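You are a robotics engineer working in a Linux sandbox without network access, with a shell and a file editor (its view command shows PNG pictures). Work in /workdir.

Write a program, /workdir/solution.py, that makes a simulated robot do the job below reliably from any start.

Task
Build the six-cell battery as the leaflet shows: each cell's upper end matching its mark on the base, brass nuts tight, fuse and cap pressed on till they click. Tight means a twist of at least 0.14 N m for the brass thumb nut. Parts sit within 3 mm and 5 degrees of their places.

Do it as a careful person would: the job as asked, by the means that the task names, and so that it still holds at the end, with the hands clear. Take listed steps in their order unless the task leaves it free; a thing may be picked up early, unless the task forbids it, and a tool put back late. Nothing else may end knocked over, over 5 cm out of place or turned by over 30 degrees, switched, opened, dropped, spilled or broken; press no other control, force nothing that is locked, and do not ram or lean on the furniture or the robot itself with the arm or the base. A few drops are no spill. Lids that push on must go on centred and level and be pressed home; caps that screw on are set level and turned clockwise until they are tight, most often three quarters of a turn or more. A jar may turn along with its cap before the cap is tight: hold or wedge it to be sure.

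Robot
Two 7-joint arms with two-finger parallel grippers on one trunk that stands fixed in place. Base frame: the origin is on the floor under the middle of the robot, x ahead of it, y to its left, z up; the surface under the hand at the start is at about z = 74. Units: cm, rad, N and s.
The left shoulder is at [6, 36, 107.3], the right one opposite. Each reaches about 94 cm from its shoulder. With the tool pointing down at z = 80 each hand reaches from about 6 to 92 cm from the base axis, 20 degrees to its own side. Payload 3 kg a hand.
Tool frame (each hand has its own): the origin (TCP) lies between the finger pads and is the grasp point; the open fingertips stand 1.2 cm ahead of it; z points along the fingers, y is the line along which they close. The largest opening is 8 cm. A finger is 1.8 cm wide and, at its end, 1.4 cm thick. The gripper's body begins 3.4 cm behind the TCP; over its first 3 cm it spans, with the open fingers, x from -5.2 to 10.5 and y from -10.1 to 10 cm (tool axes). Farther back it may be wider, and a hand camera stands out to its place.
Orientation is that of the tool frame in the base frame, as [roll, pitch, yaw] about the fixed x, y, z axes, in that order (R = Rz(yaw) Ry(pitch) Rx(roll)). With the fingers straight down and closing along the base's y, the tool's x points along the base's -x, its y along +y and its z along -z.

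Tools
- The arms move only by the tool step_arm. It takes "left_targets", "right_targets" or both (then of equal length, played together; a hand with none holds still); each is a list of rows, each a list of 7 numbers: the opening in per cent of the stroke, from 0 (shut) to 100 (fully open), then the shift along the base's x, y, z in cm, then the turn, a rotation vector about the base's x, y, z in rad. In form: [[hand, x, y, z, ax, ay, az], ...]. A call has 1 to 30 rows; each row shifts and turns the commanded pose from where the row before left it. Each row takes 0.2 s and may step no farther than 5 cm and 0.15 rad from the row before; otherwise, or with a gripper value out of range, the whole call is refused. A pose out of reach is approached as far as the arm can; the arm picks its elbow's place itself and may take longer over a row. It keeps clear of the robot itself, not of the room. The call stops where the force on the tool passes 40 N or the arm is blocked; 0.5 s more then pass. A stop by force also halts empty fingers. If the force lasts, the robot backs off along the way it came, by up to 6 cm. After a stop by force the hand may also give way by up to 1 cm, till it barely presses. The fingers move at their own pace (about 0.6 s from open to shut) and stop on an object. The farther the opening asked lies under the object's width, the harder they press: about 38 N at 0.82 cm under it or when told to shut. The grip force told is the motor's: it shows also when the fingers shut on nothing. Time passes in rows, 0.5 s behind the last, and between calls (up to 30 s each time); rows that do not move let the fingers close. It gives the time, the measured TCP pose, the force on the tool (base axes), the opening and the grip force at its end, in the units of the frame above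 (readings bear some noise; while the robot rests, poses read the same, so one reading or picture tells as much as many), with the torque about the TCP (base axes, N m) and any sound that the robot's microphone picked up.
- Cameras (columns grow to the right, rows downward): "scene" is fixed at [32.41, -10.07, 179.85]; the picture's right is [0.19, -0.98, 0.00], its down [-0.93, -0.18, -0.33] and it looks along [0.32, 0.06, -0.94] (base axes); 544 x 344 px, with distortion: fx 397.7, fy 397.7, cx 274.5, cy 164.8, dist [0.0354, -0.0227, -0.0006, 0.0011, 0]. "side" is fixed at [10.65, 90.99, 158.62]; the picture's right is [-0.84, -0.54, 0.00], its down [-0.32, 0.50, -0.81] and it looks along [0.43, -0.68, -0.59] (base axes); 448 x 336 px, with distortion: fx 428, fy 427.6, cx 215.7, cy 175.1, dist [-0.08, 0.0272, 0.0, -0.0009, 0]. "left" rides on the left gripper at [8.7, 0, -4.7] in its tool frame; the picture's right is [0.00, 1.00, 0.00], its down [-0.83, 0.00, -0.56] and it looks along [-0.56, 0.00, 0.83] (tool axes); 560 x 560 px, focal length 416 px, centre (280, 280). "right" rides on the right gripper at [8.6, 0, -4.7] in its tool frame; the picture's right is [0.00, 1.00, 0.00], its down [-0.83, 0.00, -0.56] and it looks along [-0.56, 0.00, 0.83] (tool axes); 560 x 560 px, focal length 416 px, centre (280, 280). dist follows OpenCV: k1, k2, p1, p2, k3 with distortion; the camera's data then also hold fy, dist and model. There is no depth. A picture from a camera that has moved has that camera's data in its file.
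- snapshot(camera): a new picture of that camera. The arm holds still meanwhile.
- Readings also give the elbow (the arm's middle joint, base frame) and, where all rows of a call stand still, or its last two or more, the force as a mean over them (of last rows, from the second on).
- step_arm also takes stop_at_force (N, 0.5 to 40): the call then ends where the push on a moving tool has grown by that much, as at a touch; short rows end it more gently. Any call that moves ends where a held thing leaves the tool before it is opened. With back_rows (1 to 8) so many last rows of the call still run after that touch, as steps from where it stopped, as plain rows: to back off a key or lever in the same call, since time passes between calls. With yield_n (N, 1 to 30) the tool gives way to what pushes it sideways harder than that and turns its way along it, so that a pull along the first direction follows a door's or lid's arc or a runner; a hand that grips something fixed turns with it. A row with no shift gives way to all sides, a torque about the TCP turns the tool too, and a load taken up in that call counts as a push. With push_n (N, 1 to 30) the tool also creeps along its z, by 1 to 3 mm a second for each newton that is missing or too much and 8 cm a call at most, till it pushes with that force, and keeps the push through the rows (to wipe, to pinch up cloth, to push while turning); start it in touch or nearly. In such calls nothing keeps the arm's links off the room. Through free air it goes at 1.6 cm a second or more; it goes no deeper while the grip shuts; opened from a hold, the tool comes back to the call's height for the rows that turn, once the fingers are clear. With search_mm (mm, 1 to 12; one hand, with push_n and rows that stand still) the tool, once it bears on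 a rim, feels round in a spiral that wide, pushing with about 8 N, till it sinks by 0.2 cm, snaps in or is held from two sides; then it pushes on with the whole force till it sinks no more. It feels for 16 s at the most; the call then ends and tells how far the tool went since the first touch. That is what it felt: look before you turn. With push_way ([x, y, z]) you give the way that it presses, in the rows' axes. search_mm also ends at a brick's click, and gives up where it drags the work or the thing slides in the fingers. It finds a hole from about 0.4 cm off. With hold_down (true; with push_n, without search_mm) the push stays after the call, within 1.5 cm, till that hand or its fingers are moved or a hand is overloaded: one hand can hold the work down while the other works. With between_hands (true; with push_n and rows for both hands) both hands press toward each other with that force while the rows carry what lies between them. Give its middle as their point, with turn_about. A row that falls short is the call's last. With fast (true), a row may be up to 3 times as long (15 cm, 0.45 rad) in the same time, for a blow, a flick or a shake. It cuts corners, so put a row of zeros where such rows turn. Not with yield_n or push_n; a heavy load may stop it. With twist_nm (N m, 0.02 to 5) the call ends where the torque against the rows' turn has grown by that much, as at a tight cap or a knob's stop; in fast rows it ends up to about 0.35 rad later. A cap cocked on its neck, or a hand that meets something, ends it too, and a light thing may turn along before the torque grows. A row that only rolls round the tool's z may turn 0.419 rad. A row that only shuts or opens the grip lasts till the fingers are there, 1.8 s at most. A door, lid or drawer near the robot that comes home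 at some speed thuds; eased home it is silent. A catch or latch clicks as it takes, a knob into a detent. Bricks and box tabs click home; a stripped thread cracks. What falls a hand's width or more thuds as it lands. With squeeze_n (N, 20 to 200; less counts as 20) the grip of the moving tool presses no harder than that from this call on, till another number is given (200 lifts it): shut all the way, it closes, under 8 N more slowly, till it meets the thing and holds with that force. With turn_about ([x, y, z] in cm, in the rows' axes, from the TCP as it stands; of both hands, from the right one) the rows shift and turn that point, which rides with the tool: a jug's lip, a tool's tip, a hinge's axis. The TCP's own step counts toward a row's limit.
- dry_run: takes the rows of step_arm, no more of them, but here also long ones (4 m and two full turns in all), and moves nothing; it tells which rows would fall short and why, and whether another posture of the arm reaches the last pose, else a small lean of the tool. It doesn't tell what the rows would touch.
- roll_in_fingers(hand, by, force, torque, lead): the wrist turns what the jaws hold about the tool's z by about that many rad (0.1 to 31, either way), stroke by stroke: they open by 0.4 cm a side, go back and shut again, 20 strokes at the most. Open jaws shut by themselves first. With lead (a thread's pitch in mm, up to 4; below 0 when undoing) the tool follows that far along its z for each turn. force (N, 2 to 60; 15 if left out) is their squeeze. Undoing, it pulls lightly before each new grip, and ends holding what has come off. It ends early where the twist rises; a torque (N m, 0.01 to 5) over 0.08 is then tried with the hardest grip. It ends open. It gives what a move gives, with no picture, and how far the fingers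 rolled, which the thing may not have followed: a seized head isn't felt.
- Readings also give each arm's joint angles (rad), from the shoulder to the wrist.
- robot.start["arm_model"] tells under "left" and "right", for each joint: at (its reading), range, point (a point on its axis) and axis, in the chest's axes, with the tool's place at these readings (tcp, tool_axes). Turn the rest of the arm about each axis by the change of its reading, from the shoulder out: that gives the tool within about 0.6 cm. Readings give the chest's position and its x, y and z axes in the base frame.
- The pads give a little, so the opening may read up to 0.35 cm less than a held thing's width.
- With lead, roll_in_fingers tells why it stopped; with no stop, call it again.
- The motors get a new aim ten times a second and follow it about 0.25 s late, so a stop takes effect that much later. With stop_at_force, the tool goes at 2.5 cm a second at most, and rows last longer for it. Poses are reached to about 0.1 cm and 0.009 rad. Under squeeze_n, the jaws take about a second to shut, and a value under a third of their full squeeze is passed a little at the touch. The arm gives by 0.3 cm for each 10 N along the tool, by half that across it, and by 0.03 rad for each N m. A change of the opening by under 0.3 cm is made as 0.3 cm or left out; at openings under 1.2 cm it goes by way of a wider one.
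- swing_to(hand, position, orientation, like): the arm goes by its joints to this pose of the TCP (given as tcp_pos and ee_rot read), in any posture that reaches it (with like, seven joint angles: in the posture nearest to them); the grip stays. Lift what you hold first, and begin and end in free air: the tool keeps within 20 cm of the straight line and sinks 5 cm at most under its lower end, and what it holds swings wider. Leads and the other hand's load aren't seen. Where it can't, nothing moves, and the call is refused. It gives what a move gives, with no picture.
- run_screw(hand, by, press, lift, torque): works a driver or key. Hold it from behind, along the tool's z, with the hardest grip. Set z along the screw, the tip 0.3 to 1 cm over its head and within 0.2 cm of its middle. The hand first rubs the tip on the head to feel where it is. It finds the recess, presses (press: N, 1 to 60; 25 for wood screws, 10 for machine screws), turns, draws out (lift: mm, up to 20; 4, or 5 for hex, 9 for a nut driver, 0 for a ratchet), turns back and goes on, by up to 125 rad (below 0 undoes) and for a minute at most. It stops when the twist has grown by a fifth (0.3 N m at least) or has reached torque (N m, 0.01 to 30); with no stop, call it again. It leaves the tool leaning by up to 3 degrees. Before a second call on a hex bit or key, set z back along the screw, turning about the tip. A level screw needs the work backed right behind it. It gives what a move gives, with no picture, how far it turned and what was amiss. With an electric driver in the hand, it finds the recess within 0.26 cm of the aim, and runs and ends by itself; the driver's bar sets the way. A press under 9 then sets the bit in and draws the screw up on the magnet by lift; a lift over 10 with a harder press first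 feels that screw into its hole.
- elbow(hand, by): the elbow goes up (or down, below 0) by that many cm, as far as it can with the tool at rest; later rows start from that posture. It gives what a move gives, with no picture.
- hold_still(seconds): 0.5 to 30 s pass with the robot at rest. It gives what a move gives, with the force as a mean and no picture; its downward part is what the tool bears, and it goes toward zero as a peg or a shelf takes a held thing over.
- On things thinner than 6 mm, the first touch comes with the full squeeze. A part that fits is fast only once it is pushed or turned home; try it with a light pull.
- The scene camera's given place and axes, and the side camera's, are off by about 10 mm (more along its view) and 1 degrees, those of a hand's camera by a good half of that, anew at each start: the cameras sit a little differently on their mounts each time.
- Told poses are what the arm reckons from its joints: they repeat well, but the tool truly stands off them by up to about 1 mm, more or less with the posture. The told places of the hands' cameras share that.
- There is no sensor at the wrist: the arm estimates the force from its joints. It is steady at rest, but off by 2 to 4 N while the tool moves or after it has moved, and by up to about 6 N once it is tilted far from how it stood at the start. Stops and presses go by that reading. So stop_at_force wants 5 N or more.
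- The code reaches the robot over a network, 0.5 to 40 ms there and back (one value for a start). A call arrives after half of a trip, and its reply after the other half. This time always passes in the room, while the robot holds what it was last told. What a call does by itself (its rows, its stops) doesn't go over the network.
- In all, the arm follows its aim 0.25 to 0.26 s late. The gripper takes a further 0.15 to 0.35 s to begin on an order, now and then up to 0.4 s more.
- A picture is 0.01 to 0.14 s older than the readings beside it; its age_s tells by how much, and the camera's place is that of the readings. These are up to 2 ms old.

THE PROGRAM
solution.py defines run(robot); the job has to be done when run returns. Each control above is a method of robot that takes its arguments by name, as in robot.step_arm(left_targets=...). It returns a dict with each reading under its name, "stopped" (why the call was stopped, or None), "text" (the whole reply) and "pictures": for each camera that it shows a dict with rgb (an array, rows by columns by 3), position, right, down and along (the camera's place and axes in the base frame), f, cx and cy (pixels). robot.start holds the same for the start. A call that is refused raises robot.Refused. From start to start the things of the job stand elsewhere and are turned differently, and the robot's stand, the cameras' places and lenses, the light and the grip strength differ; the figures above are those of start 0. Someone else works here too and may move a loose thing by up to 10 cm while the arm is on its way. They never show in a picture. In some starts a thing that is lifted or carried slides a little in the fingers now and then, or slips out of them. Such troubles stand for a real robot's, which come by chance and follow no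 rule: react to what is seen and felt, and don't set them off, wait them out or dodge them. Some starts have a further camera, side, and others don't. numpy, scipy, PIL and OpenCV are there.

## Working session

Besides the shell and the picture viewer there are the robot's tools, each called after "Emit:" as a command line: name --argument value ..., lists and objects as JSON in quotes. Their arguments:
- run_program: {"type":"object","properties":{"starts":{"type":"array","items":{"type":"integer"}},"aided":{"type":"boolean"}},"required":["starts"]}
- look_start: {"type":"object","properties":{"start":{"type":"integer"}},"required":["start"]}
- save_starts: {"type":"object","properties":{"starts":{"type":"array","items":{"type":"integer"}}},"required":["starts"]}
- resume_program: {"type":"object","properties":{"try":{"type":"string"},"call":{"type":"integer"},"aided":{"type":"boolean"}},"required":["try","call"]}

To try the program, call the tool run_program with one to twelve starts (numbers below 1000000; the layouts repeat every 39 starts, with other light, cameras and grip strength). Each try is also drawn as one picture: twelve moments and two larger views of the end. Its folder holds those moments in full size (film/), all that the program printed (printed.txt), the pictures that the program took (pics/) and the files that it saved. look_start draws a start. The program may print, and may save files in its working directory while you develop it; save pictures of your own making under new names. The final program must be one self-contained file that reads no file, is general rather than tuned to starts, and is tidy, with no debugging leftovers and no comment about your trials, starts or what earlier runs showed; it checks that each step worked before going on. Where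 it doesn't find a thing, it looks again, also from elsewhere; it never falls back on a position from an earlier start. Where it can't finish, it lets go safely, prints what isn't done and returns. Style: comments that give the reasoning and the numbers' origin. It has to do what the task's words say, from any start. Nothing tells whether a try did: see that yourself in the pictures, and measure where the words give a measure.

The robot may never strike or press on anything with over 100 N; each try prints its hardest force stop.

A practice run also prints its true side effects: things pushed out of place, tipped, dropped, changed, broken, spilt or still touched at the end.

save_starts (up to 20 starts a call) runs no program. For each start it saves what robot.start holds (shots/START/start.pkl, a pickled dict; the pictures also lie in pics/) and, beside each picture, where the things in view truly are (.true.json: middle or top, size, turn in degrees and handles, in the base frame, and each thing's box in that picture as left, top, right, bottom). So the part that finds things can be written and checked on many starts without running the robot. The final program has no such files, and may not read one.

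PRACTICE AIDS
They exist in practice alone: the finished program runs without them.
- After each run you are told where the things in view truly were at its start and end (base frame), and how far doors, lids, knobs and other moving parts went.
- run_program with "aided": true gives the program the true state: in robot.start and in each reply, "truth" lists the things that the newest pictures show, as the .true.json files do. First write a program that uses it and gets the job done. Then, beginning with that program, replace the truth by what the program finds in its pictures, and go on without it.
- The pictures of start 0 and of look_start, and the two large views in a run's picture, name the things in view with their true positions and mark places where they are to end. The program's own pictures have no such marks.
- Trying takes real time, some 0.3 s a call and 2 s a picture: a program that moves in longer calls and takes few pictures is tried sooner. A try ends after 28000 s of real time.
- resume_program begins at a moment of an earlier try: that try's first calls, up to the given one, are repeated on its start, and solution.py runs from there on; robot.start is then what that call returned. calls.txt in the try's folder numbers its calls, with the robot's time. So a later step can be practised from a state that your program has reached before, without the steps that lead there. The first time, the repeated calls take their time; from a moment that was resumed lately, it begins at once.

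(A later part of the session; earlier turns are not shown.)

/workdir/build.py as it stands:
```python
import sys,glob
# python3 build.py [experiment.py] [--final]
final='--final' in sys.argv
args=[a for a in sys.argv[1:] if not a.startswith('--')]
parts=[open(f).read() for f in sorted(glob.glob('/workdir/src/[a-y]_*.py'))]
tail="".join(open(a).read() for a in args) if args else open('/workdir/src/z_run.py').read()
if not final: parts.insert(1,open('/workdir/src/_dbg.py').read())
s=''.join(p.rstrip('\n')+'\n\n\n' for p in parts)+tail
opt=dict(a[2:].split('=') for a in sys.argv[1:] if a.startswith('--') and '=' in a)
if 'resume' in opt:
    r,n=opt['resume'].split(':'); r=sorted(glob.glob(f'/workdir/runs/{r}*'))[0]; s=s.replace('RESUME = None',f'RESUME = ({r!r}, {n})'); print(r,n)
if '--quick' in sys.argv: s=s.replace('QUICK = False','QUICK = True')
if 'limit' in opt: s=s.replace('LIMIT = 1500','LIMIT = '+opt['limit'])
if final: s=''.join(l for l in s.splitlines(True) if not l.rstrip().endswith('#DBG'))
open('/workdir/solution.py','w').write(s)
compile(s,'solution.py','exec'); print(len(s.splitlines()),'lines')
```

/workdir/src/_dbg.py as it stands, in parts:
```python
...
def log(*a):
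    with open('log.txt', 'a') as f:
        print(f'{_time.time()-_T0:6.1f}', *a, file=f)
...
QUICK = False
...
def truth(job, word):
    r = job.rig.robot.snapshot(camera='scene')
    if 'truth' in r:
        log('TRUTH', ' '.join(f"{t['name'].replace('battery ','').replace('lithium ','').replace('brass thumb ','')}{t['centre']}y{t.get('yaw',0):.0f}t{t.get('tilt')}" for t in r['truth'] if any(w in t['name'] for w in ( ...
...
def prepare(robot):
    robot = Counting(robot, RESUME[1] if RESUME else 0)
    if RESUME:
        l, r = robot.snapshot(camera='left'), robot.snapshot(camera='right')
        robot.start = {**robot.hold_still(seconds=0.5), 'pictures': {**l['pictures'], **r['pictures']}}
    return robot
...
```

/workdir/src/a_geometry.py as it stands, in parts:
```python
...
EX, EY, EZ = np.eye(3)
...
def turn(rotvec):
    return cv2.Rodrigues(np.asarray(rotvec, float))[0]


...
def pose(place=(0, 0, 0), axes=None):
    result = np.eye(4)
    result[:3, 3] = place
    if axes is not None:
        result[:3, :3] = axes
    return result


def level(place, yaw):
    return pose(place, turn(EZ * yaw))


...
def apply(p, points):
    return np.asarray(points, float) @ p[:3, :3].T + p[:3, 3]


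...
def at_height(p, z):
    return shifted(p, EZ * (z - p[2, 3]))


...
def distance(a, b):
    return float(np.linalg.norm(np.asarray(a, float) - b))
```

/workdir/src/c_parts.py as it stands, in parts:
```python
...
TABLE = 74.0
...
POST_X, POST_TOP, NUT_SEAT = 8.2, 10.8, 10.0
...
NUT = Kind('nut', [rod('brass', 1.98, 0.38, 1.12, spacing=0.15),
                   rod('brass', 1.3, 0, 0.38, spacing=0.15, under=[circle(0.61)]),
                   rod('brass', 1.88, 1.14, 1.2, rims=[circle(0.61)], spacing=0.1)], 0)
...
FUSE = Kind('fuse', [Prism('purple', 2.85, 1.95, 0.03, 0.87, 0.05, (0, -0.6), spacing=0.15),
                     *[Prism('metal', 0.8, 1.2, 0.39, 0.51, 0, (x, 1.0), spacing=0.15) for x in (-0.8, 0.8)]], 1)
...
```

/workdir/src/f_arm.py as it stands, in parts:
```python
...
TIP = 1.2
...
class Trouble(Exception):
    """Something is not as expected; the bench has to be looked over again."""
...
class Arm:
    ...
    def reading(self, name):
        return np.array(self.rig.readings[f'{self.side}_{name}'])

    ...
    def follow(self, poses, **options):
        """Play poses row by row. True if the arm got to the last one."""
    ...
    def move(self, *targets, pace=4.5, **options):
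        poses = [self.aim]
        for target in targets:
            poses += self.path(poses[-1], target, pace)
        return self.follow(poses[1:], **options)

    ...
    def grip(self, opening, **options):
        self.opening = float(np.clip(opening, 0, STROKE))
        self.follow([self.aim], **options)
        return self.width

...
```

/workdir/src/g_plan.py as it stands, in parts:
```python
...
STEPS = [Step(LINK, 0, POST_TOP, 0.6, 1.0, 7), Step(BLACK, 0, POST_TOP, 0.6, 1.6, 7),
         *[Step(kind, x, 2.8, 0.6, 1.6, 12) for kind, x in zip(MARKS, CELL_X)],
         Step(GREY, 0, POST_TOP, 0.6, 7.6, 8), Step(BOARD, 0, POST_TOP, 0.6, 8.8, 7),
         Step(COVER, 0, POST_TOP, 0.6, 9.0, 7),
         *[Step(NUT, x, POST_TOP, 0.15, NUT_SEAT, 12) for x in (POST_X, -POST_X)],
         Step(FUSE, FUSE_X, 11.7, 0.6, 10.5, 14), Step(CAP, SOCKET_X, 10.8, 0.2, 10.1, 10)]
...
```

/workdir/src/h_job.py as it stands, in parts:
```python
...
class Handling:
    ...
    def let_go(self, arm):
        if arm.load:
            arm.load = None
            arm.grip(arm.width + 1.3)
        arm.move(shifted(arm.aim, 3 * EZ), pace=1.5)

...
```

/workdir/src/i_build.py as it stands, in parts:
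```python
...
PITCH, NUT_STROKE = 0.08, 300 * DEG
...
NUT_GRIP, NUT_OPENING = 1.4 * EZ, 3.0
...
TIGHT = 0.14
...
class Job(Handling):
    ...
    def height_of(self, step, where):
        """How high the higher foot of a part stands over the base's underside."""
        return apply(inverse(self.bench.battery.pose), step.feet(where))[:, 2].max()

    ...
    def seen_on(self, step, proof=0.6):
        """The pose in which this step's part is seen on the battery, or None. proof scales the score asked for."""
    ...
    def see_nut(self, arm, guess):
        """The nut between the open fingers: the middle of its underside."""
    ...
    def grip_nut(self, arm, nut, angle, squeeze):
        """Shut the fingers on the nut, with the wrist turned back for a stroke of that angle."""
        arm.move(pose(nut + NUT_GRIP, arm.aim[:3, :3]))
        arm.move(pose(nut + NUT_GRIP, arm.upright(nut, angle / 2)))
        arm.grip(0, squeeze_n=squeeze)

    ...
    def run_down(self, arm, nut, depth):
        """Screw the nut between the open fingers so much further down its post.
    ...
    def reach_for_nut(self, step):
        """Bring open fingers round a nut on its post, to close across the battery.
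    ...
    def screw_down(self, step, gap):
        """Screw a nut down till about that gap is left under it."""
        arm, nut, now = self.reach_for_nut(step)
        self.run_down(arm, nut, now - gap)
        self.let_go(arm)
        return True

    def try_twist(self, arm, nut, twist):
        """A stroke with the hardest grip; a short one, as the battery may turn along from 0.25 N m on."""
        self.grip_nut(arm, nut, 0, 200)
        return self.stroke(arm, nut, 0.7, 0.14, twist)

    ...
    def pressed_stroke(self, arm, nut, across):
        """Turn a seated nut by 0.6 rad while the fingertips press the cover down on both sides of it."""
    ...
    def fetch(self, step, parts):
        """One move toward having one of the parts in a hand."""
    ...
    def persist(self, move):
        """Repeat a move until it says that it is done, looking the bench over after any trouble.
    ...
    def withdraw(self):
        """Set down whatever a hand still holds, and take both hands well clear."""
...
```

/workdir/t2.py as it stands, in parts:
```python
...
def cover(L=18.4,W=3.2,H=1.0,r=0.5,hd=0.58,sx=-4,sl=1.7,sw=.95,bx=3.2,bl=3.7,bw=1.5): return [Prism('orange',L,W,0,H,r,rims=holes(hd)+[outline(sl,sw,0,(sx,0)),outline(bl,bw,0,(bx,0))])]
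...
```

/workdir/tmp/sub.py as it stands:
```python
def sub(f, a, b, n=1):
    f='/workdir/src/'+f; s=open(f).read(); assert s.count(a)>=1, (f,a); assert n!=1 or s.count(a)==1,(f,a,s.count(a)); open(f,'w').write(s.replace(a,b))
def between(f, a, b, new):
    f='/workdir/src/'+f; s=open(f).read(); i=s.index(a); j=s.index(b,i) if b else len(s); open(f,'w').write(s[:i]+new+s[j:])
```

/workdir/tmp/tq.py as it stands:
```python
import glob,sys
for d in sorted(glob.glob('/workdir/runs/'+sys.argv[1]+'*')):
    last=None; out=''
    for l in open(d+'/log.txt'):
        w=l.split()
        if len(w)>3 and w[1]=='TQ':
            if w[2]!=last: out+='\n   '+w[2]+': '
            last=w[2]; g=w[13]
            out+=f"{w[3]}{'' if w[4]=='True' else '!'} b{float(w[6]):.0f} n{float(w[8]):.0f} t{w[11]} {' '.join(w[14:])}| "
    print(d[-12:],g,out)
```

```bash
cd /workdir && python3 - <<'EOF'
exec(open('tmp/sub.py').read())
f='i_build.py'
between(f,"    def pressed_stroke(self","    def fetch(self, step, parts):",'''    def pressed_stroke(self, arm, nut, across):
        """Turn a seated nut by 0.4 rad while the fingertips press the cover down on both sides of it."""
        # 2 mm round the nut leave 4 mm of each fingertip on the cover.
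        arm.opening = opening = 2.4
        arm.move(pose(nut + NUT_GRIP, arm.aim[:3, :3]))
        arm.move(pose(nut + NUT_GRIP, turn(0.2 * EZ) @ across))
        # Aimed 3 mm past the touch, the arm presses with 6 to 10 N. With much more,
        # or with a grip of over 36 N, the fingers drag the battery round.
        arm.move(at_height(arm.aim, TABLE + NUT_SEAT + TIP - 0.3))
        arm.move(at_height(arm.aim, arm.pose[2, 3] - 0.3))
        log('PRESS', arm.reading('ft_force'), arm.pose[2, 3])  #DBG
        arm.grip(0, squeeze_n=36)
        arm.follow([arm.aim @ level((0, 0, 0), 0.1 * k) for k in range(1, 5)])
        log('PRESS', arm.reading('ft_force'), arm.pose[2, 3], arm.width, arm.reading('gripper_force'))  #DBG
        arm.grip(opening)
        arm.move(at_height(arm.aim, nut[2] + NUT_GRIP[2]))
        truth(self, 'nut')  #DBG
        return self.see_nut(arm, nut)

    def tighten(self, step):
        """Turn a seated nut on, well past the twist asked for, and feel that it holds.

        The pads slip at about 0.0065 N m for each newton of grip, which leaves a weak hand no margin.
        Pressing the cover takes load off the nut, so that it turns further, and the cover springs
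        back against it. The light grip leaves 0.12 N m, and every 20 degrees add some 0.05."""
        arm, nut, gap = self.reach_for_nut(step)
        across = arm.aim[:3, :3]
        nut = self.run_down(arm, nut, max(gap, 0.8 * PITCH))
        truth(self, 'nut')  #DBG
        for _ in range(3):
            nut = self.pressed_stroke(arm, nut, across)
        felt = any(self.try_twist(arm, nut, TIGHT)[1] for _ in range(3))
        truth(self, 'nut')  #DBG
        self.let_go(arm)
        if not felt:
            raise Trouble('a nut still turns freely')
        return True

    def see_seated(self, step):
        """See that a nut is down on the cover, as a jammed one resists too; the height is good to a millimetre."""
        where = self.seen_on(step)
        if where is None or self.height_of(step, where) > step.seat + 0.15:
            self.screw_down(step, 0)
            raise Trouble('a nut did not come down on the cover')
        return True

    def tighten_nuts(self):
        """The stack rests on the cells, 2 cm inside the posts, so one nut alone would lever its far
        end up. Hence the two nuts take turns, and neither is tightened before both are seated."""
        first, second = [step for step in STEPS if step.kind is NUT]
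        if QUICK: self.tight = True; return  #DBG
        self.persist(lambda: self.screw_down(second, PITCH / 2))
        for work, step in itertools.product((self.seat, self.see_seated, self.tighten), (first, second)):
            self.persist(lambda: work(step))
        self.tight = True

''')
EOF
cat > exp/torque5.py <<'EOF'
def run(robot):
    robot = prepare(robot)
    job = Job(robot)
    state = dict(most=0, cap=200)
    plain = job.rig.call
    def call(tool, **a):
        if 'squeeze_n' in a: a['squeeze_n'] = min(a['squeeze_n'], state['cap'])
        r = plain(tool, **a)
        state['most'] = max(state['most'], r.get('left_gripper_force', 0), r.get('right_gripper_force', 0))
        return r
    job.rig.call = call
    job.persist(job.place_base)
    job.persist(job.clear_site)
    for step in STEPS:
        if step.kind is FUSE: break
        job.persist(job.advance)
    emulate = state['most'] > 43
    log('MOST', state['most'], emulate)
    state['cap'] = 26 if emulate else 200
    job.tighten_nuts()
    state['cap'] = 200
    def yaws(step):
        r = robot.snapshot(camera='scene')['truth']
        place = apply(job.bench.battery.pose, (step.x, 0, 10.6))
        b = [t for t in r if 'battery base' in t['name']]
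        n = sorted([t for t in r if 'brass' in t['name']], key=lambda t: distance(np.array(t['centre']), place))
        return np.array([b[0]['yaw'] if b else np.nan, n[0]['yaw'] if n and distance(np.array(n[0]['centre']), place) < 6 else np.nan])
    first, second = [s for s in STEPS if s.kind is NUT]
    def test(step, plan):
        arm, nut, gap = job.reach_for_nut(step)
        for squeeze in plan:
            job.grip_nut(arm, nut, 0, squeeze)
            y0, job.rig.heard = yaws(step), ''
            free = arm.follow([arm.aim @ level((0, 0, 0), 0.07 * k) for k in range(1, 6)])
            g = arm.reading('gripper_force')
            y1 = yaws(step)
            arm.grip(NUT_OPENING)
            d = (y0 - y1 + 180) % 360 - 180
            log('TQ', step.x, f'g{g:.0f}', free, 'base', d[0], 'nut', d[1] - d[0], 'torque', 0, 0, 'grip', g, 'CRACK' * ('crack' in job.rig.heard))
            nut = job.see_nut(arm, nut)
        job.let_go(arm)
        return True
    plan = (30, 35, 40, 200) if emulate else (34,)
    job.persist(lambda: test(second, plan))
    job.persist(lambda: test(first, plan))
    job.withdraw()
EOF
python3 build.py exp/torque5.py --limit=3000
```

```text
2620 lines
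```

Emit:
run_program --starts '[228,151,224,227,217,220,216]' --aided true

```text
start 228: the program ran to its end; ended at 1261 s after 1135 calls; force stops 0; side effects: none; picture: runs/056_start228/film.png
truly, at the start (base frame, cm): battery base middle [63.0, 0.0, 79.4], turned -90.0 degrees; link strip middle [45.3, -3.0, 74.3], turned 9.0 degrees; black cell holder middle [69.2, 6.1, 75.3], turned -92.0 degrees; grey cell holder middle [44.5, 18.3, 75.0], turned 15.0 degrees; contact board middle [75.7, 22.2, 76.4], turned -89.0 degrees; battery cover middle [53.8, 27.5, 75.7], turned -167.0 degrees; lithium cell middle [53.4, 2.8, 77.5], turned 159.0 degrees; lithium cell middle [71.3, -19.3, 78.1], turned -86.0 degrees; lithium cell middle [74.1, -7.1, 77.5], turned -179.0 degrees; lithium cell middle [76.1, -13.7, 78.1], turned -86.0 degrees; lithium cell middle [74.3, -1.3, 77.5], turned 169.0 degrees; lithium cell middle [71.6, -24.5, 78.1], turned -86.0 degrees; brass thumb nut middle [68.4, -32.1, 74.6], turned -142.0 degrees; brass thumb nut middle [39.0, -17.0, 74.6], turned 111.0 degrees; purple fuse middle [45.6, -17.2, 74.4], turned -168.0 degrees; red socket cap middle [41.8, -29.1, 74.8], turned -20.0 degrees
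truly, at the end (base frame, cm): battery base middle [63.4, 1.3, 79.4], turned -116.0 degrees; link strip middle [63.4, 1.2, 75.3], turned 64.0 degrees; black cell holder middle [63.4, 1.3, 76.2], turned -116.0 degrees; grey cell holder middle [63.4, 1.3, 82.2], turned 64.0 degrees; contact board middle [63.4, 1.3, 83.8], turned -116.0 degrees; battery cover middle [63.4, 1.3, 83.5], turned -116.0 degrees; lithium cell middle [66.0, 6.7, 79.1], turned 134.0 degrees; lithium cell middle [62.8, 0.3, 79.1], turned -82.0 degrees; lithium cell middle [63.9, 2.4, 79.1], turned 169.0 degrees; lithium cell middle [60.8, -4.1, 79.1], turned -81.0 degrees; lithium cell middle [61.8, -2.0, 79.1], turned 160.0 degrees; lithium cell middle [64.9, 4.6, 79.1], turned -82.0 degrees; brass thumb nut middle [59.8, -6.1, 84.6], turned -46.0 degrees; brass thumb nut middle [67.0, 8.7, 84.6], turned 102.0 degrees; purple fuse middle [45.6, -17.2, 74.4], turned -168.0 degrees; red socket cap middle [41.8, -29.1, 74.8], turned -20.0 degrees
Looking again, as the grey holder is no longer where it was.
Looking again, as the nut is not where it was.

start 151: the program ran to its end; ended at 1401 s after 1241 calls; force stops 4, the hardest at 40 N; side effects: none; picture: runs/056_start151/film.png
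truly, at the start (base frame, cm): battery base middle [64.3, 15.4, 79.4], turned 0.0 degrees; link strip middle [58.2, 37.2, 75.7], turned -90.0 degrees; black cell holder middle [70.2, 37.2, 76.0], turned -90.0 degrees; grey cell holder middle [46.4, 21.0, 74.6], turned 94.0 degrees; contact board middle [76.2, 37.2, 76.4], turned -90.0 degrees; battery cover middle [64.2, 37.2, 75.9], turned -90.0 degrees; lithium cell middle [55.8, 22.4, 77.5], turned 76.0 degrees; lithium cell middle [69.2, -2.6, 78.1], turned -93.0 degrees; lithium cell middle [59.5, 7.6, 77.5], turned -121.0 degrees; lithium cell middle [74.7, 2.3, 78.1], turned -93.0 degrees; lithium cell middle [69.1, -14.7, 77.5], turned -165.0 degrees; lithium cell middle [68.9, -7.8, 78.1], turned -93.0 degrees; brass thumb nut middle [77.2, -16.4, 74.6], turned -100.0 degrees; brass thumb nut middle [35.8, 10.4, 74.6], turned -2.0 degrees; purple fuse middle [64.6, 22.2, 74.4], turned 126.0 degrees; red socket cap middle [52.7, -5.7, 75.4], turned 41.0 degrees
truly, at the end (base frame, cm): battery base middle [39.8, 1.2, 79.4], turned 30.0 degrees; link strip middle [39.9, 1.2, 75.3], turned -150.0 degrees; black cell holder middle [39.8, 1.2, 76.2], turned -150.0 degrees; grey cell holder middle [39.8, 1.2, 82.2], turned 30.0 degrees; contact board middle [39.8, 1.2, 83.8], turned 30.0 degrees; battery cover middle [39.8, 1.2, 83.5], turned 30.0 degrees; lithium cell middle [42.9, 3.0, 79.1], turned -14.0 degrees; lithium cell middle [36.6, -0.6, 79.1], turned -168.0 degrees; lithium cell middle [34.6, -1.8, 79.1], turned 163.0 degrees; lithium cell middle [45.0, 4.2, 79.1], turned -168.0 degrees; lithium cell middle [38.8, 0.6, 79.1], turned 165.0 degrees; lithium cell middle [40.9, 1.9, 79.1], turned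 -139.0 degrees; brass thumb nut middle [32.7, -2.8, 84.6], turned -57.0 degrees; brass thumb nut middle [47.0, 5.3, 84.6], turned 1.0 degrees; purple fuse middle [64.6, 22.2, 74.4], turned 126.0 degrees; red socket cap middle [52.8, -5.8, 75.4], turned 40.0 degrees
Looking again, as a nut was not seen on its post.

start 224: the program ran to its end; ended at 1480 s after 1263 calls; force stops 0; side effects: none; picture: runs/056_start224/film.png
truly, at the start (base frame, cm): battery base middle [66.6, 12.4, 79.4], turned 8.0 degrees; link strip middle [57.7, 31.8, 75.7], turned -92.0 degrees; black cell holder middle [40.8, 19.4, 74.6], turned 57.0 degrees; grey cell holder middle [39.2, 38.3, 74.6], turned -52.0 degrees; contact board middle [73.4, 34.1, 76.2], turned -118.0 degrees; battery cover middle [63.7, 31.6, 75.9], turned -92.0 degrees; lithium cell middle [55.9, 1.9, 77.5], turned 127.0 degrees; lithium cell middle [68.1, -12.6, 78.1], turned -98.0 degrees; lithium cell middle [74.2, 0.2, 77.5], turned -123.0 degrees; lithium cell middle [74.0, -8.2, 78.1], turned -98.0 degrees; lithium cell middle [48.7, 5.0, 77.5], turned 81.0 degrees; lithium cell middle [67.4, -17.8, 78.1], turned -98.0 degrees; brass thumb nut middle [42.6, -0.7, 74.6], turned 125.0 degrees; brass thumb nut middle [63.3, 1.5, 74.6], turned -124.0 degrees; purple fuse middle [38.9, -11.5, 74.4], turned 75.0 degrees; red socket cap middle [41.7, 4.8, 74.8], turned -138.0 degrees
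truly, at the end (base frame, cm): battery base middle [55.8, 18.5, 79.4], turned -42.0 degrees; link strip middle [55.8, 18.5, 75.3], turned 138.0 degrees; black cell holder middle [55.8, 18.6, 76.2], turned -42.0 degrees; grey cell holder middle [55.8, 18.6, 82.2], turned -42.0 degrees; contact board middle [55.8, 18.5, 83.8], turned -42.0 degrees; battery cover middle [55.8, 18.6, 83.5], turned -42.0 degrees; lithium cell middle [51.4, 22.5, 79.1], turned 160.0 degrees; lithium cell middle [53.2, 20.9, 79.1], turned 160.0 degrees; lithium cell middle [58.5, 16.1, 79.1], turned -90.0 degrees; lithium cell middle [56.8, 17.7, 79.1], turned 160.0 degrees; lithium cell middle [55.0, 19.4, 79.1], turned 129.0 degrees; lithium cell middle [60.3, 14.6, 79.1], turned 159.0 degrees; brass thumb nut middle [61.9, 13.1, 84.6], turned 117.0 degrees; brass thumb nut middle [49.7, 24.0, 84.6], turned 42.0 degrees; purple fuse middle [38.9, -11.5, 74.4], turned 75.0 degrees; red socket cap middle [41.7, 4.8, 74.8], turned -138.0 degrees
Looking again, as the nut slipped out of the fingers.
Looking again, as the battery is no longer where it was.

start 227: the program ran to its end; ended at 1246 s after 1097 calls; force stops 0; side effects: none; picture: runs/056_start227/film.png
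truly, at the start (base frame, cm): battery base middle [58.9, 4.8, 79.4], turned -102.0 degrees; link strip middle [57.0, 26.4, 75.7], turned -88.0 degrees; black cell holder middle [69.0, 26.7, 76.0], turned -88.0 degrees; grey cell holder middle [39.2, 17.0, 74.6], turned -8.0 degrees; contact board middle [75.5, 32.3, 76.3], turned -103.0 degrees; battery cover middle [62.8, 32.2, 75.8], turned 99.0 degrees; lithium cell middle [67.2, -7.8, 77.5], turned -179.0 degrees; lithium cell middle [70.2, -18.8, 78.1], turned -90.0 degrees; lithium cell middle [68.2, -29.5, 77.5], turned -92.0 degrees; lithium cell middle [75.4, -13.6, 78.1], turned -90.0 degrees; lithium cell middle [66.7, 9.4, 77.5], turned -66.0 degrees; lithium cell middle [70.2, -24.0, 78.1], turned -90.0 degrees; brass thumb nut middle [57.8, -29.1, 74.8], turned -80.0 degrees; brass thumb nut middle [43.3, 1.0, 74.6], turned 177.0 degrees; purple fuse middle [44.3, -17.5, 74.4], turned 150.0 degrees; red socket cap middle [48.2, 2.9, 74.8], turned -25.0 degrees
truly, at the end (base frame, cm): battery base middle [59.1, 4.9, 79.4], turned -108.0 degrees; link strip middle [59.2, 4.9, 75.3], turned -108.0 degrees; black cell holder middle [59.2, 5.0, 76.2], turned -108.0 degrees; grey cell holder middle [59.2, 5.0, 82.2], turned -108.0 degrees; contact board middle [59.2, 4.9, 83.8], turned -108.0 degrees; battery cover middle [59.2, 4.9, 83.5], turned -108.0 degrees; lithium cell middle [59.5, 6.1, 79.1], turned 163.0 degrees; lithium cell middle [60.3, 8.4, 79.1], turned -77.0 degrees; lithium cell middle [61.1, 10.7, 79.1], turned -65.0 degrees; lithium cell middle [57.4, -0.7, 79.1], turned -77.0 degrees; lithium cell middle [58.1, 1.5, 79.1], turned -113.0 degrees; lithium cell middle [58.9, 3.9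, 79.1], turned -76.0 degrees; brass thumb nut middle [61.7, 12.7, 84.6], turned 45.0 degrees; brass thumb nut middle [56.6, -2.9, 84.6], turned -172.0 degrees; purple fuse middle [44.3, -17.5, 74.4], turned 150.0 degrees; red socket cap middle [48.2, 2.9, 74.8], turned -25.0 degrees
Looking again, as the black holder slipped out of the fingers.
Looking again, as the cover could not be made out in the fingers.
Looking again, as the cover slipped out of the fingers.

start 217: the program ran to its end; ended at 1240 s after 1083 calls; force stops 0; side effects: none; picture: runs/056_start217/film.png
truly, at the start (base frame, cm): battery base middle [64.5, 4.9, 79.4], turned -172.0 degrees; link strip middle [56.2, 25.8, 75.7], turned -95.0 degrees; black cell holder middle [70.3, 27.0, 76.0], turned -92.0 degrees; grey cell holder middle [37.8, 18.0, 74.6], turned -31.0 degrees; contact board middle [78.0, 31.5, 76.3], turned -93.0 degrees; battery cover middle [64.3, 27.2, 75.9], turned -92.0 degrees; lithium cell middle [70.7, -28.7, 77.5], turned -180.0 degrees; lithium cell middle [68.6, -14.8, 78.1], turned -88.0 degrees; lithium cell middle [81.3, -18.9, 77.5], turned -143.0 degrees; lithium cell middle [73.6, -9.4, 78.1], turned -88.0 degrees; lithium cell middle [77.5, 10.8, 77.5], turned -1.0 degrees; lithium cell middle [68.7, -20.0, 78.1], turned -88.0 degrees; brass thumb nut middle [64.8, -2.4, 74.6], turned 64.0 degrees; brass thumb nut middle [48.7, 5.5, 74.6], turned 94.0 degrees; purple fuse middle [42.5, -22.7, 74.4], turned 5.0 degrees; red socket cap middle [50.0, 11.7, 74.8], turned -110.0 degrees
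truly, at the end (base frame, cm): battery base middle [60.7, 4.3, 79.4], turned -154.0 degrees; link strip middle [60.6, 4.3, 75.3], turned -154.0 degrees; black cell holder middle [60.7, 4.3, 76.2], turned -154.0 degrees; grey cell holder middle [60.7, 4.3, 82.2], turned -154.0 degrees; contact board middle [60.7, 4.3, 83.8], turned -154.0 degrees; battery cover middle [60.7, 4.3, 83.5], turned -154.0 degrees; lithium cell middle [66.2, 6.9, 79.1], turned 161.0 degrees; lithium cell middle [59.7, 3.7, 79.1], turned -122.0 degrees; lithium cell middle [57.5, 2.7, 79.1], turned 177.0 degrees; lithium cell middle [64.0, 5.8, 79.1], turned -122.0 degrees; lithium cell middle [61.8, 4.8, 79.1], turned -124.0 degrees; lithium cell middle [55.4, 1.6, 79.1], turned -121.0 degrees; brass thumb nut middle [68.0, 7.9, 84.6], turned 98.0 degrees; brass thumb nut middle [53.3, 0.7, 84.6], turned 99.0 degrees; purple fuse middle [42.5, -22.7, 74.4], turned 5.0 degrees; red socket cap middle [50.0, 11.7, 74.8], turned -110.0 degrees

start 220: the program ran to its end; ended at 1158 s after 1011 calls; force stops 0; side effects: none; picture: runs/056_start220/film.png
truly, at the start (base frame, cm): battery base middle [66.1, 0.5, 79.4], turned -88.0 degrees; link strip middle [57.3, 22.8, 75.7], turned -90.0 degrees; black cell holder middle [69.3, 22.9, 76.0], turned -90.0 degrees; grey cell holder middle [46.2, 28.9, 75.0], turned 58.0 degrees; contact board middle [75.3, 22.9, 76.4], turned -90.0 degrees; battery cover middle [41.8, 1.5, 74.5], turned -27.0 degrees; lithium cell middle [72.2, -33.2, 77.5], turned 73.0 degrees; lithium cell middle [68.9, -20.1, 78.1], turned -85.0 degrees; lithium cell middle [72.7, 6.9, 77.5], turned -123.0 degrees; lithium cell middle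 [73.6, -14.5, 78.1], turned -85.0 degrees; lithium cell middle [73.0, -5.6, 77.5], turned 97.0 degrees; lithium cell middle [69.4, -25.3, 78.1], turned -85.0 degrees; brass thumb nut middle [48.4, -31.0, 74.6], turned -169.0 degrees; brass thumb nut middle [57.6, -2.3, 74.6], turned -34.0 degrees; purple fuse middle [41.0, -8.0, 74.4], turned 16.0 degrees; red socket cap middle [83.4, -20.8, 74.8], turned 123.0 degrees
truly, at the end (base frame, cm): battery base middle [60.9, 3.6, 79.4], turned -139.0 degrees; link strip middle [60.9, 3.5, 75.3], turned -138.0 degrees; black cell holder middle [61.0, 3.6, 76.2], turned -138.0 degrees; grey cell holder middle [61.0, 3.6, 82.2], turned 42.0 degrees; contact board middle [61.0, 3.6, 83.8], turned -138.0 degrees; battery cover middle [61.0, 3.6, 83.5], turned -138.0 degrees; lithium cell middle [65.5, 7.6, 79.1], turned 70.0 degrees; lithium cell middle [63.7, 6.0, 79.1], turned -104.0 degrees; lithium cell middle [58.3, 1.2, 79.1], turned 158.0 degrees; lithium cell middle [56.5, -0.4, 79.1], turned -124.0 degrees; lithium cell middle [61.9, 4.5, 79.1], turned 78.0 degrees; lithium cell middle [60.1, 2.8, 79.1], turned -104.0 degrees; brass thumb nut middle [54.8, -1.9, 84.6], turned -101.0 degrees; brass thumb nut middle [67.1, 9.0, 84.6], turned -24.0 degrees; purple fuse middle [41.0, -8.0, 74.4], turned 16.0 degrees; red socket cap middle [83.4, -20.8, 74.8], turned 123.0 degrees
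Looking again, as the battery is no longer where it was.

start 216: the program ran to its end; ended at 1664 s after 1439 calls; force stops 0; side effects: none; picture: runs/056_start216/film.png
truly, at the start (base frame, cm): battery base middle [69.1, 3.5, 79.4], turned -28.0 degrees; link strip middle [58.2, 22.2, 75.7], turned -90.0 degrees; black cell holder middle [70.2, 22.2, 76.0], turned -90.0 degrees; grey cell holder middle [48.7, 8.3, 74.9], turned 89.0 degrees; contact board middle [76.2, 22.2, 76.4], turned -90.0 degrees; battery cover middle [64.2, 22.2, 75.9], turned -90.0 degrees; lithium cell middle [77.7, -12.6, 77.5], turned -135.0 degrees; lithium cell middle [66.5, -18.0, 78.1], turned -89.0 degrees; lithium cell middle [57.3, -7.8, 77.5], turned -153.0 degrees; lithium cell middle [71.5, -12.7, 78.1], turned -89.0 degrees; lithium cell middle [39.0, -5.7, 77.5], turned 74.0 degrees; lithium cell middle [66.6, -23.2, 78.1], turned -89.0 degrees; brass thumb nut middle [50.9, -3.8, 74.6], turned -106.0 degrees; brass thumb nut middle [42.8, 4.5, 74.6], turned -160.0 degrees; purple fuse middle [44.3, -9.1, 74.4], turned -122.0 degrees; red socket cap middle [66.1, -31.8, 74.8], turned -150.0 degrees
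truly, at the end (base frame, cm): battery base middle [63.2, 2.2, 79.4], turned -61.0 degrees; link strip middle [63.1, 2.2, 75.3], turned -61.0 degrees; black cell holder middle [63.1, 2.2, 76.2], turned -61.0 degrees; grey cell holder middle [63.1, 2.2, 82.2], turned 119.0 degrees; contact board middle [63.1, 2.2, 83.8], turned -61.0 degrees; battery cover middle [63.1, 2.2, 83.5], turned -61.0 degrees; lithium cell middle [64.9, -0.9, 79.1], turned 15.0 degrees; lithium cell middle [66.0, -3.1, 79.1], turned -30.0 degrees; lithium cell middle [60.3, 7.4, 79.1], turned -125.0 degrees; lithium cell middle [63.7, 1.2, 79.1], turned -29.0 degrees; lithium cell middle [62.6, 3.2, 79.1], turned 104.0 degrees; lithium cell middle [61.4, 5.3, 79.1], turned -29.0 degrees; brass thumb nut middle [67.1, -5.0, 84.6], turned -33.0 degrees; brass thumb nut middle [59.2, 9.3, 84.6], turned -166.0 degrees; purple fuse middle [44.3, -9.1, 74.4], turned -122.0 degrees; red socket cap middle [66.1, -31.8, 74.8], turned -150.0 degrees
Looking again, as the hand did not get to the plus cell.
Looking again, as the grey holder is no longer where it was.
Looking again, as a nut was not seen on its post.
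Looking again, as a nut was not seen on its post.
Looking again, as the nut is not where it was.
Looking again, as the nut is not where it was.
```

```bash
cd /workdir && cp old/final_1.py solution.py; python3 tmp/tq.py 056; python3 tmp/cl.py 056
```

```text
056_start151 45.5 
   -8.2: g26 b1 n-1 t0 | g32 b0 n1 t0 | g41 b0 n0 t0 | g45 b0 n0 t0 | 
   8.2: g27 b0 n0 t0 | g31 b0 n0 t0 | g39 b0 n0 t0 | g46 b6 n1 t0 | 
056_start216 26.0 
   -8.2: g26 b0 n0 t0 | 
   8.2: g26 b0 n1 t0 | 
056_start217 26.2 
   -8.2: g26 b0 n0 t0 | 
   8.2: g26 b0 n0 t0 | 
056_start220 25.1 
   -8.2: g25 b0 n0 t0 | 
   8.2: g25 b0 n0 t0 | 
056_start224 45.7 
   -8.2: g24 b0 n0 t0 | g29 b0 n0 t0 | g39 b0 n0 t0 | g46 b0 n0 t0 | 
   8.2: g28 b0 n0 t0 | g32 b0 n0 t0 | g42 b11 n0 t0 | g46 b0 n0 t0 | 
056_start227 31.7 
   -8.2: g32 b0 n0 t0 | 
   8.2: g32 b0 n0 t0 | 
056_start228 44.8 
   -8.2: g26 b0 n0 t0 | g30 b0 n1 t0 | g39 b0 n1 t0 | g45 b0 n2 t0 | 
   8.2: g28 b0 n0 t0 | g31 b0 n0 t0 | g40 b9 n0 t0 | g45 b0 n0 t0 | 
056:151 23.3  |B0.25 |A0.15 sssssssh>80 sh!>218b2 h>12 sh!>7 |B-0.01 sh>48 sh>6 s!h!>2 h!>0 |A-0.01 |B0.04 |A0.01 s>0 P7>15b2 P7>10b4 P10>12b7 h!>0 TROUBLE a nut was not |B0.04 s>0 P10>20 P10>6 P11>4 h!>1 |B0.01
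056:216 25.5  |B0.29 |A0.43 TROUBLE a nut was not ssss!>-1b3 |A0.00 sh>149 sh>331 sh>329 s!h!>165b8 h>11 s!h!>2 |B0.44 TROUBLE a nut was not |B0.05 TROUBLE the nut is not ss>1b6 |B0.05 TROUBLE the nut is not ss>0b4 |B0.04 sh!>-1b2 h!>0 |A0.03 |B0.06 |A0.03 s!>1 P5>21 P5>5 P4>6 h!>0 |B0.04 s!>1 P5>13 P9>10b2 P6>12b6 h!>0 |B0.05
056:217 25.8  |B0.27 |A0.07 ssssssh!>69 h>39 sh>329 sh>225 sh!>9b2 |B0.03 sh!>0 h!>0 |A0.01 |B0.04 |A0.04 s>3 P6>19 P7>10 P5>16 h!>0 |B0.03 s!>0b2 P5>13 P6>15 P5>12 h!>0 |B0.03
056:220 24.9  |B0.20 |A0.16 ssssss!h>347 sh!>261 h!>1 |B0.03 sh>244 s!h!>118 h!>4 |A0.05 |B-0.01 |A0.03 s!>0 P8>18 P6>17 P6>11 h!>0 |B0.32 ssss!s>6b21 P6>10 P6>14b6 P5>8b13 h!>0 |B0.01
056:224 25.0  |B0.24 |A0.20 sssssssh>274b7 sh>59b4 sh>8b14 sh>9 sh!>1 h!>0 TROUBLE the battery is no |B0.04 sh!>92 h!>2 |A0.02 |B0.04 |A0.03 s>1 P9>8b2 P7>18 P9>8 h!>0 |B0.22 ss!s!s>4b6 P10>16 P11>19 P8>18 h!>0 |B0.03
056:227 31.2  |B0.28 |A0.12 ssssssh>280b-2 sh>325 sh!>86b4 h!>8 |B0.02 sh!>93 h!>12 |A-0.02 |B0.02 |A0.00 s!>0 P6>15 P7>14 P6>13 h!>-1 |B0.02 s>0 P5>15 P4>22 P4>11 h!>0 |B0.03
056:228 24.3  |B0.21 |A0.12 ssssssh>312 TROUBLE the nut is not sh>275b9 |A-0.02 h!>21b2 h!>2 |B0.04 s!h!>47 h>40 s!h!>223 |A0.01 |B0.01 |A0.01 s>0b2 P7>18 P6>17 P6>12 h!>0 |B0.05 s!>0 P4>8b6 P5>19 P5>9b2 h!>0 |B0.03
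```

```bash
cd /workdir && ls && wc -l src/*.py && ls runs 2>/dev/null | tail -20
```

```text
build.py
dev.py
ds.py
exp
lg
lib0.py
ls_
mont.py
old
pics
runs
shots
slips.py
sm
solution.py
src
start0
t1.py
t2.py
t3.py
t4.py
t5.py
t6.py
t7.py
tab.py
tbuilt.py
tfind.py
tfuse.py
tgrey.py
tl.py
tleaf.py
tlying.py
tlying2.py
tmp
tplan.py
troom.py
trouble.py
tview.py
why.py
zstat.py
    78 src/_dbg.py
    93 src/a_geometry.py
   330 src/b_vision.py
   141 src/c_parts.py
   235 src/d_find.py
   105 src/e_room.py
   273 src/f_arm.py
   469 src/g_plan.py
   375 src/h_job.py
   459 src/i_build.py
    12 src/z_run.py
  2570 total
052_start227
052_start228
053_start127
053_start217
053_start220
053_start228
054_start217
055_start151
055_start216
055_start217
055_start220
055_start227
055_start228
056_start151
056_start216
056_start217
056_start220
056_start224
056_start227
056_start228
```

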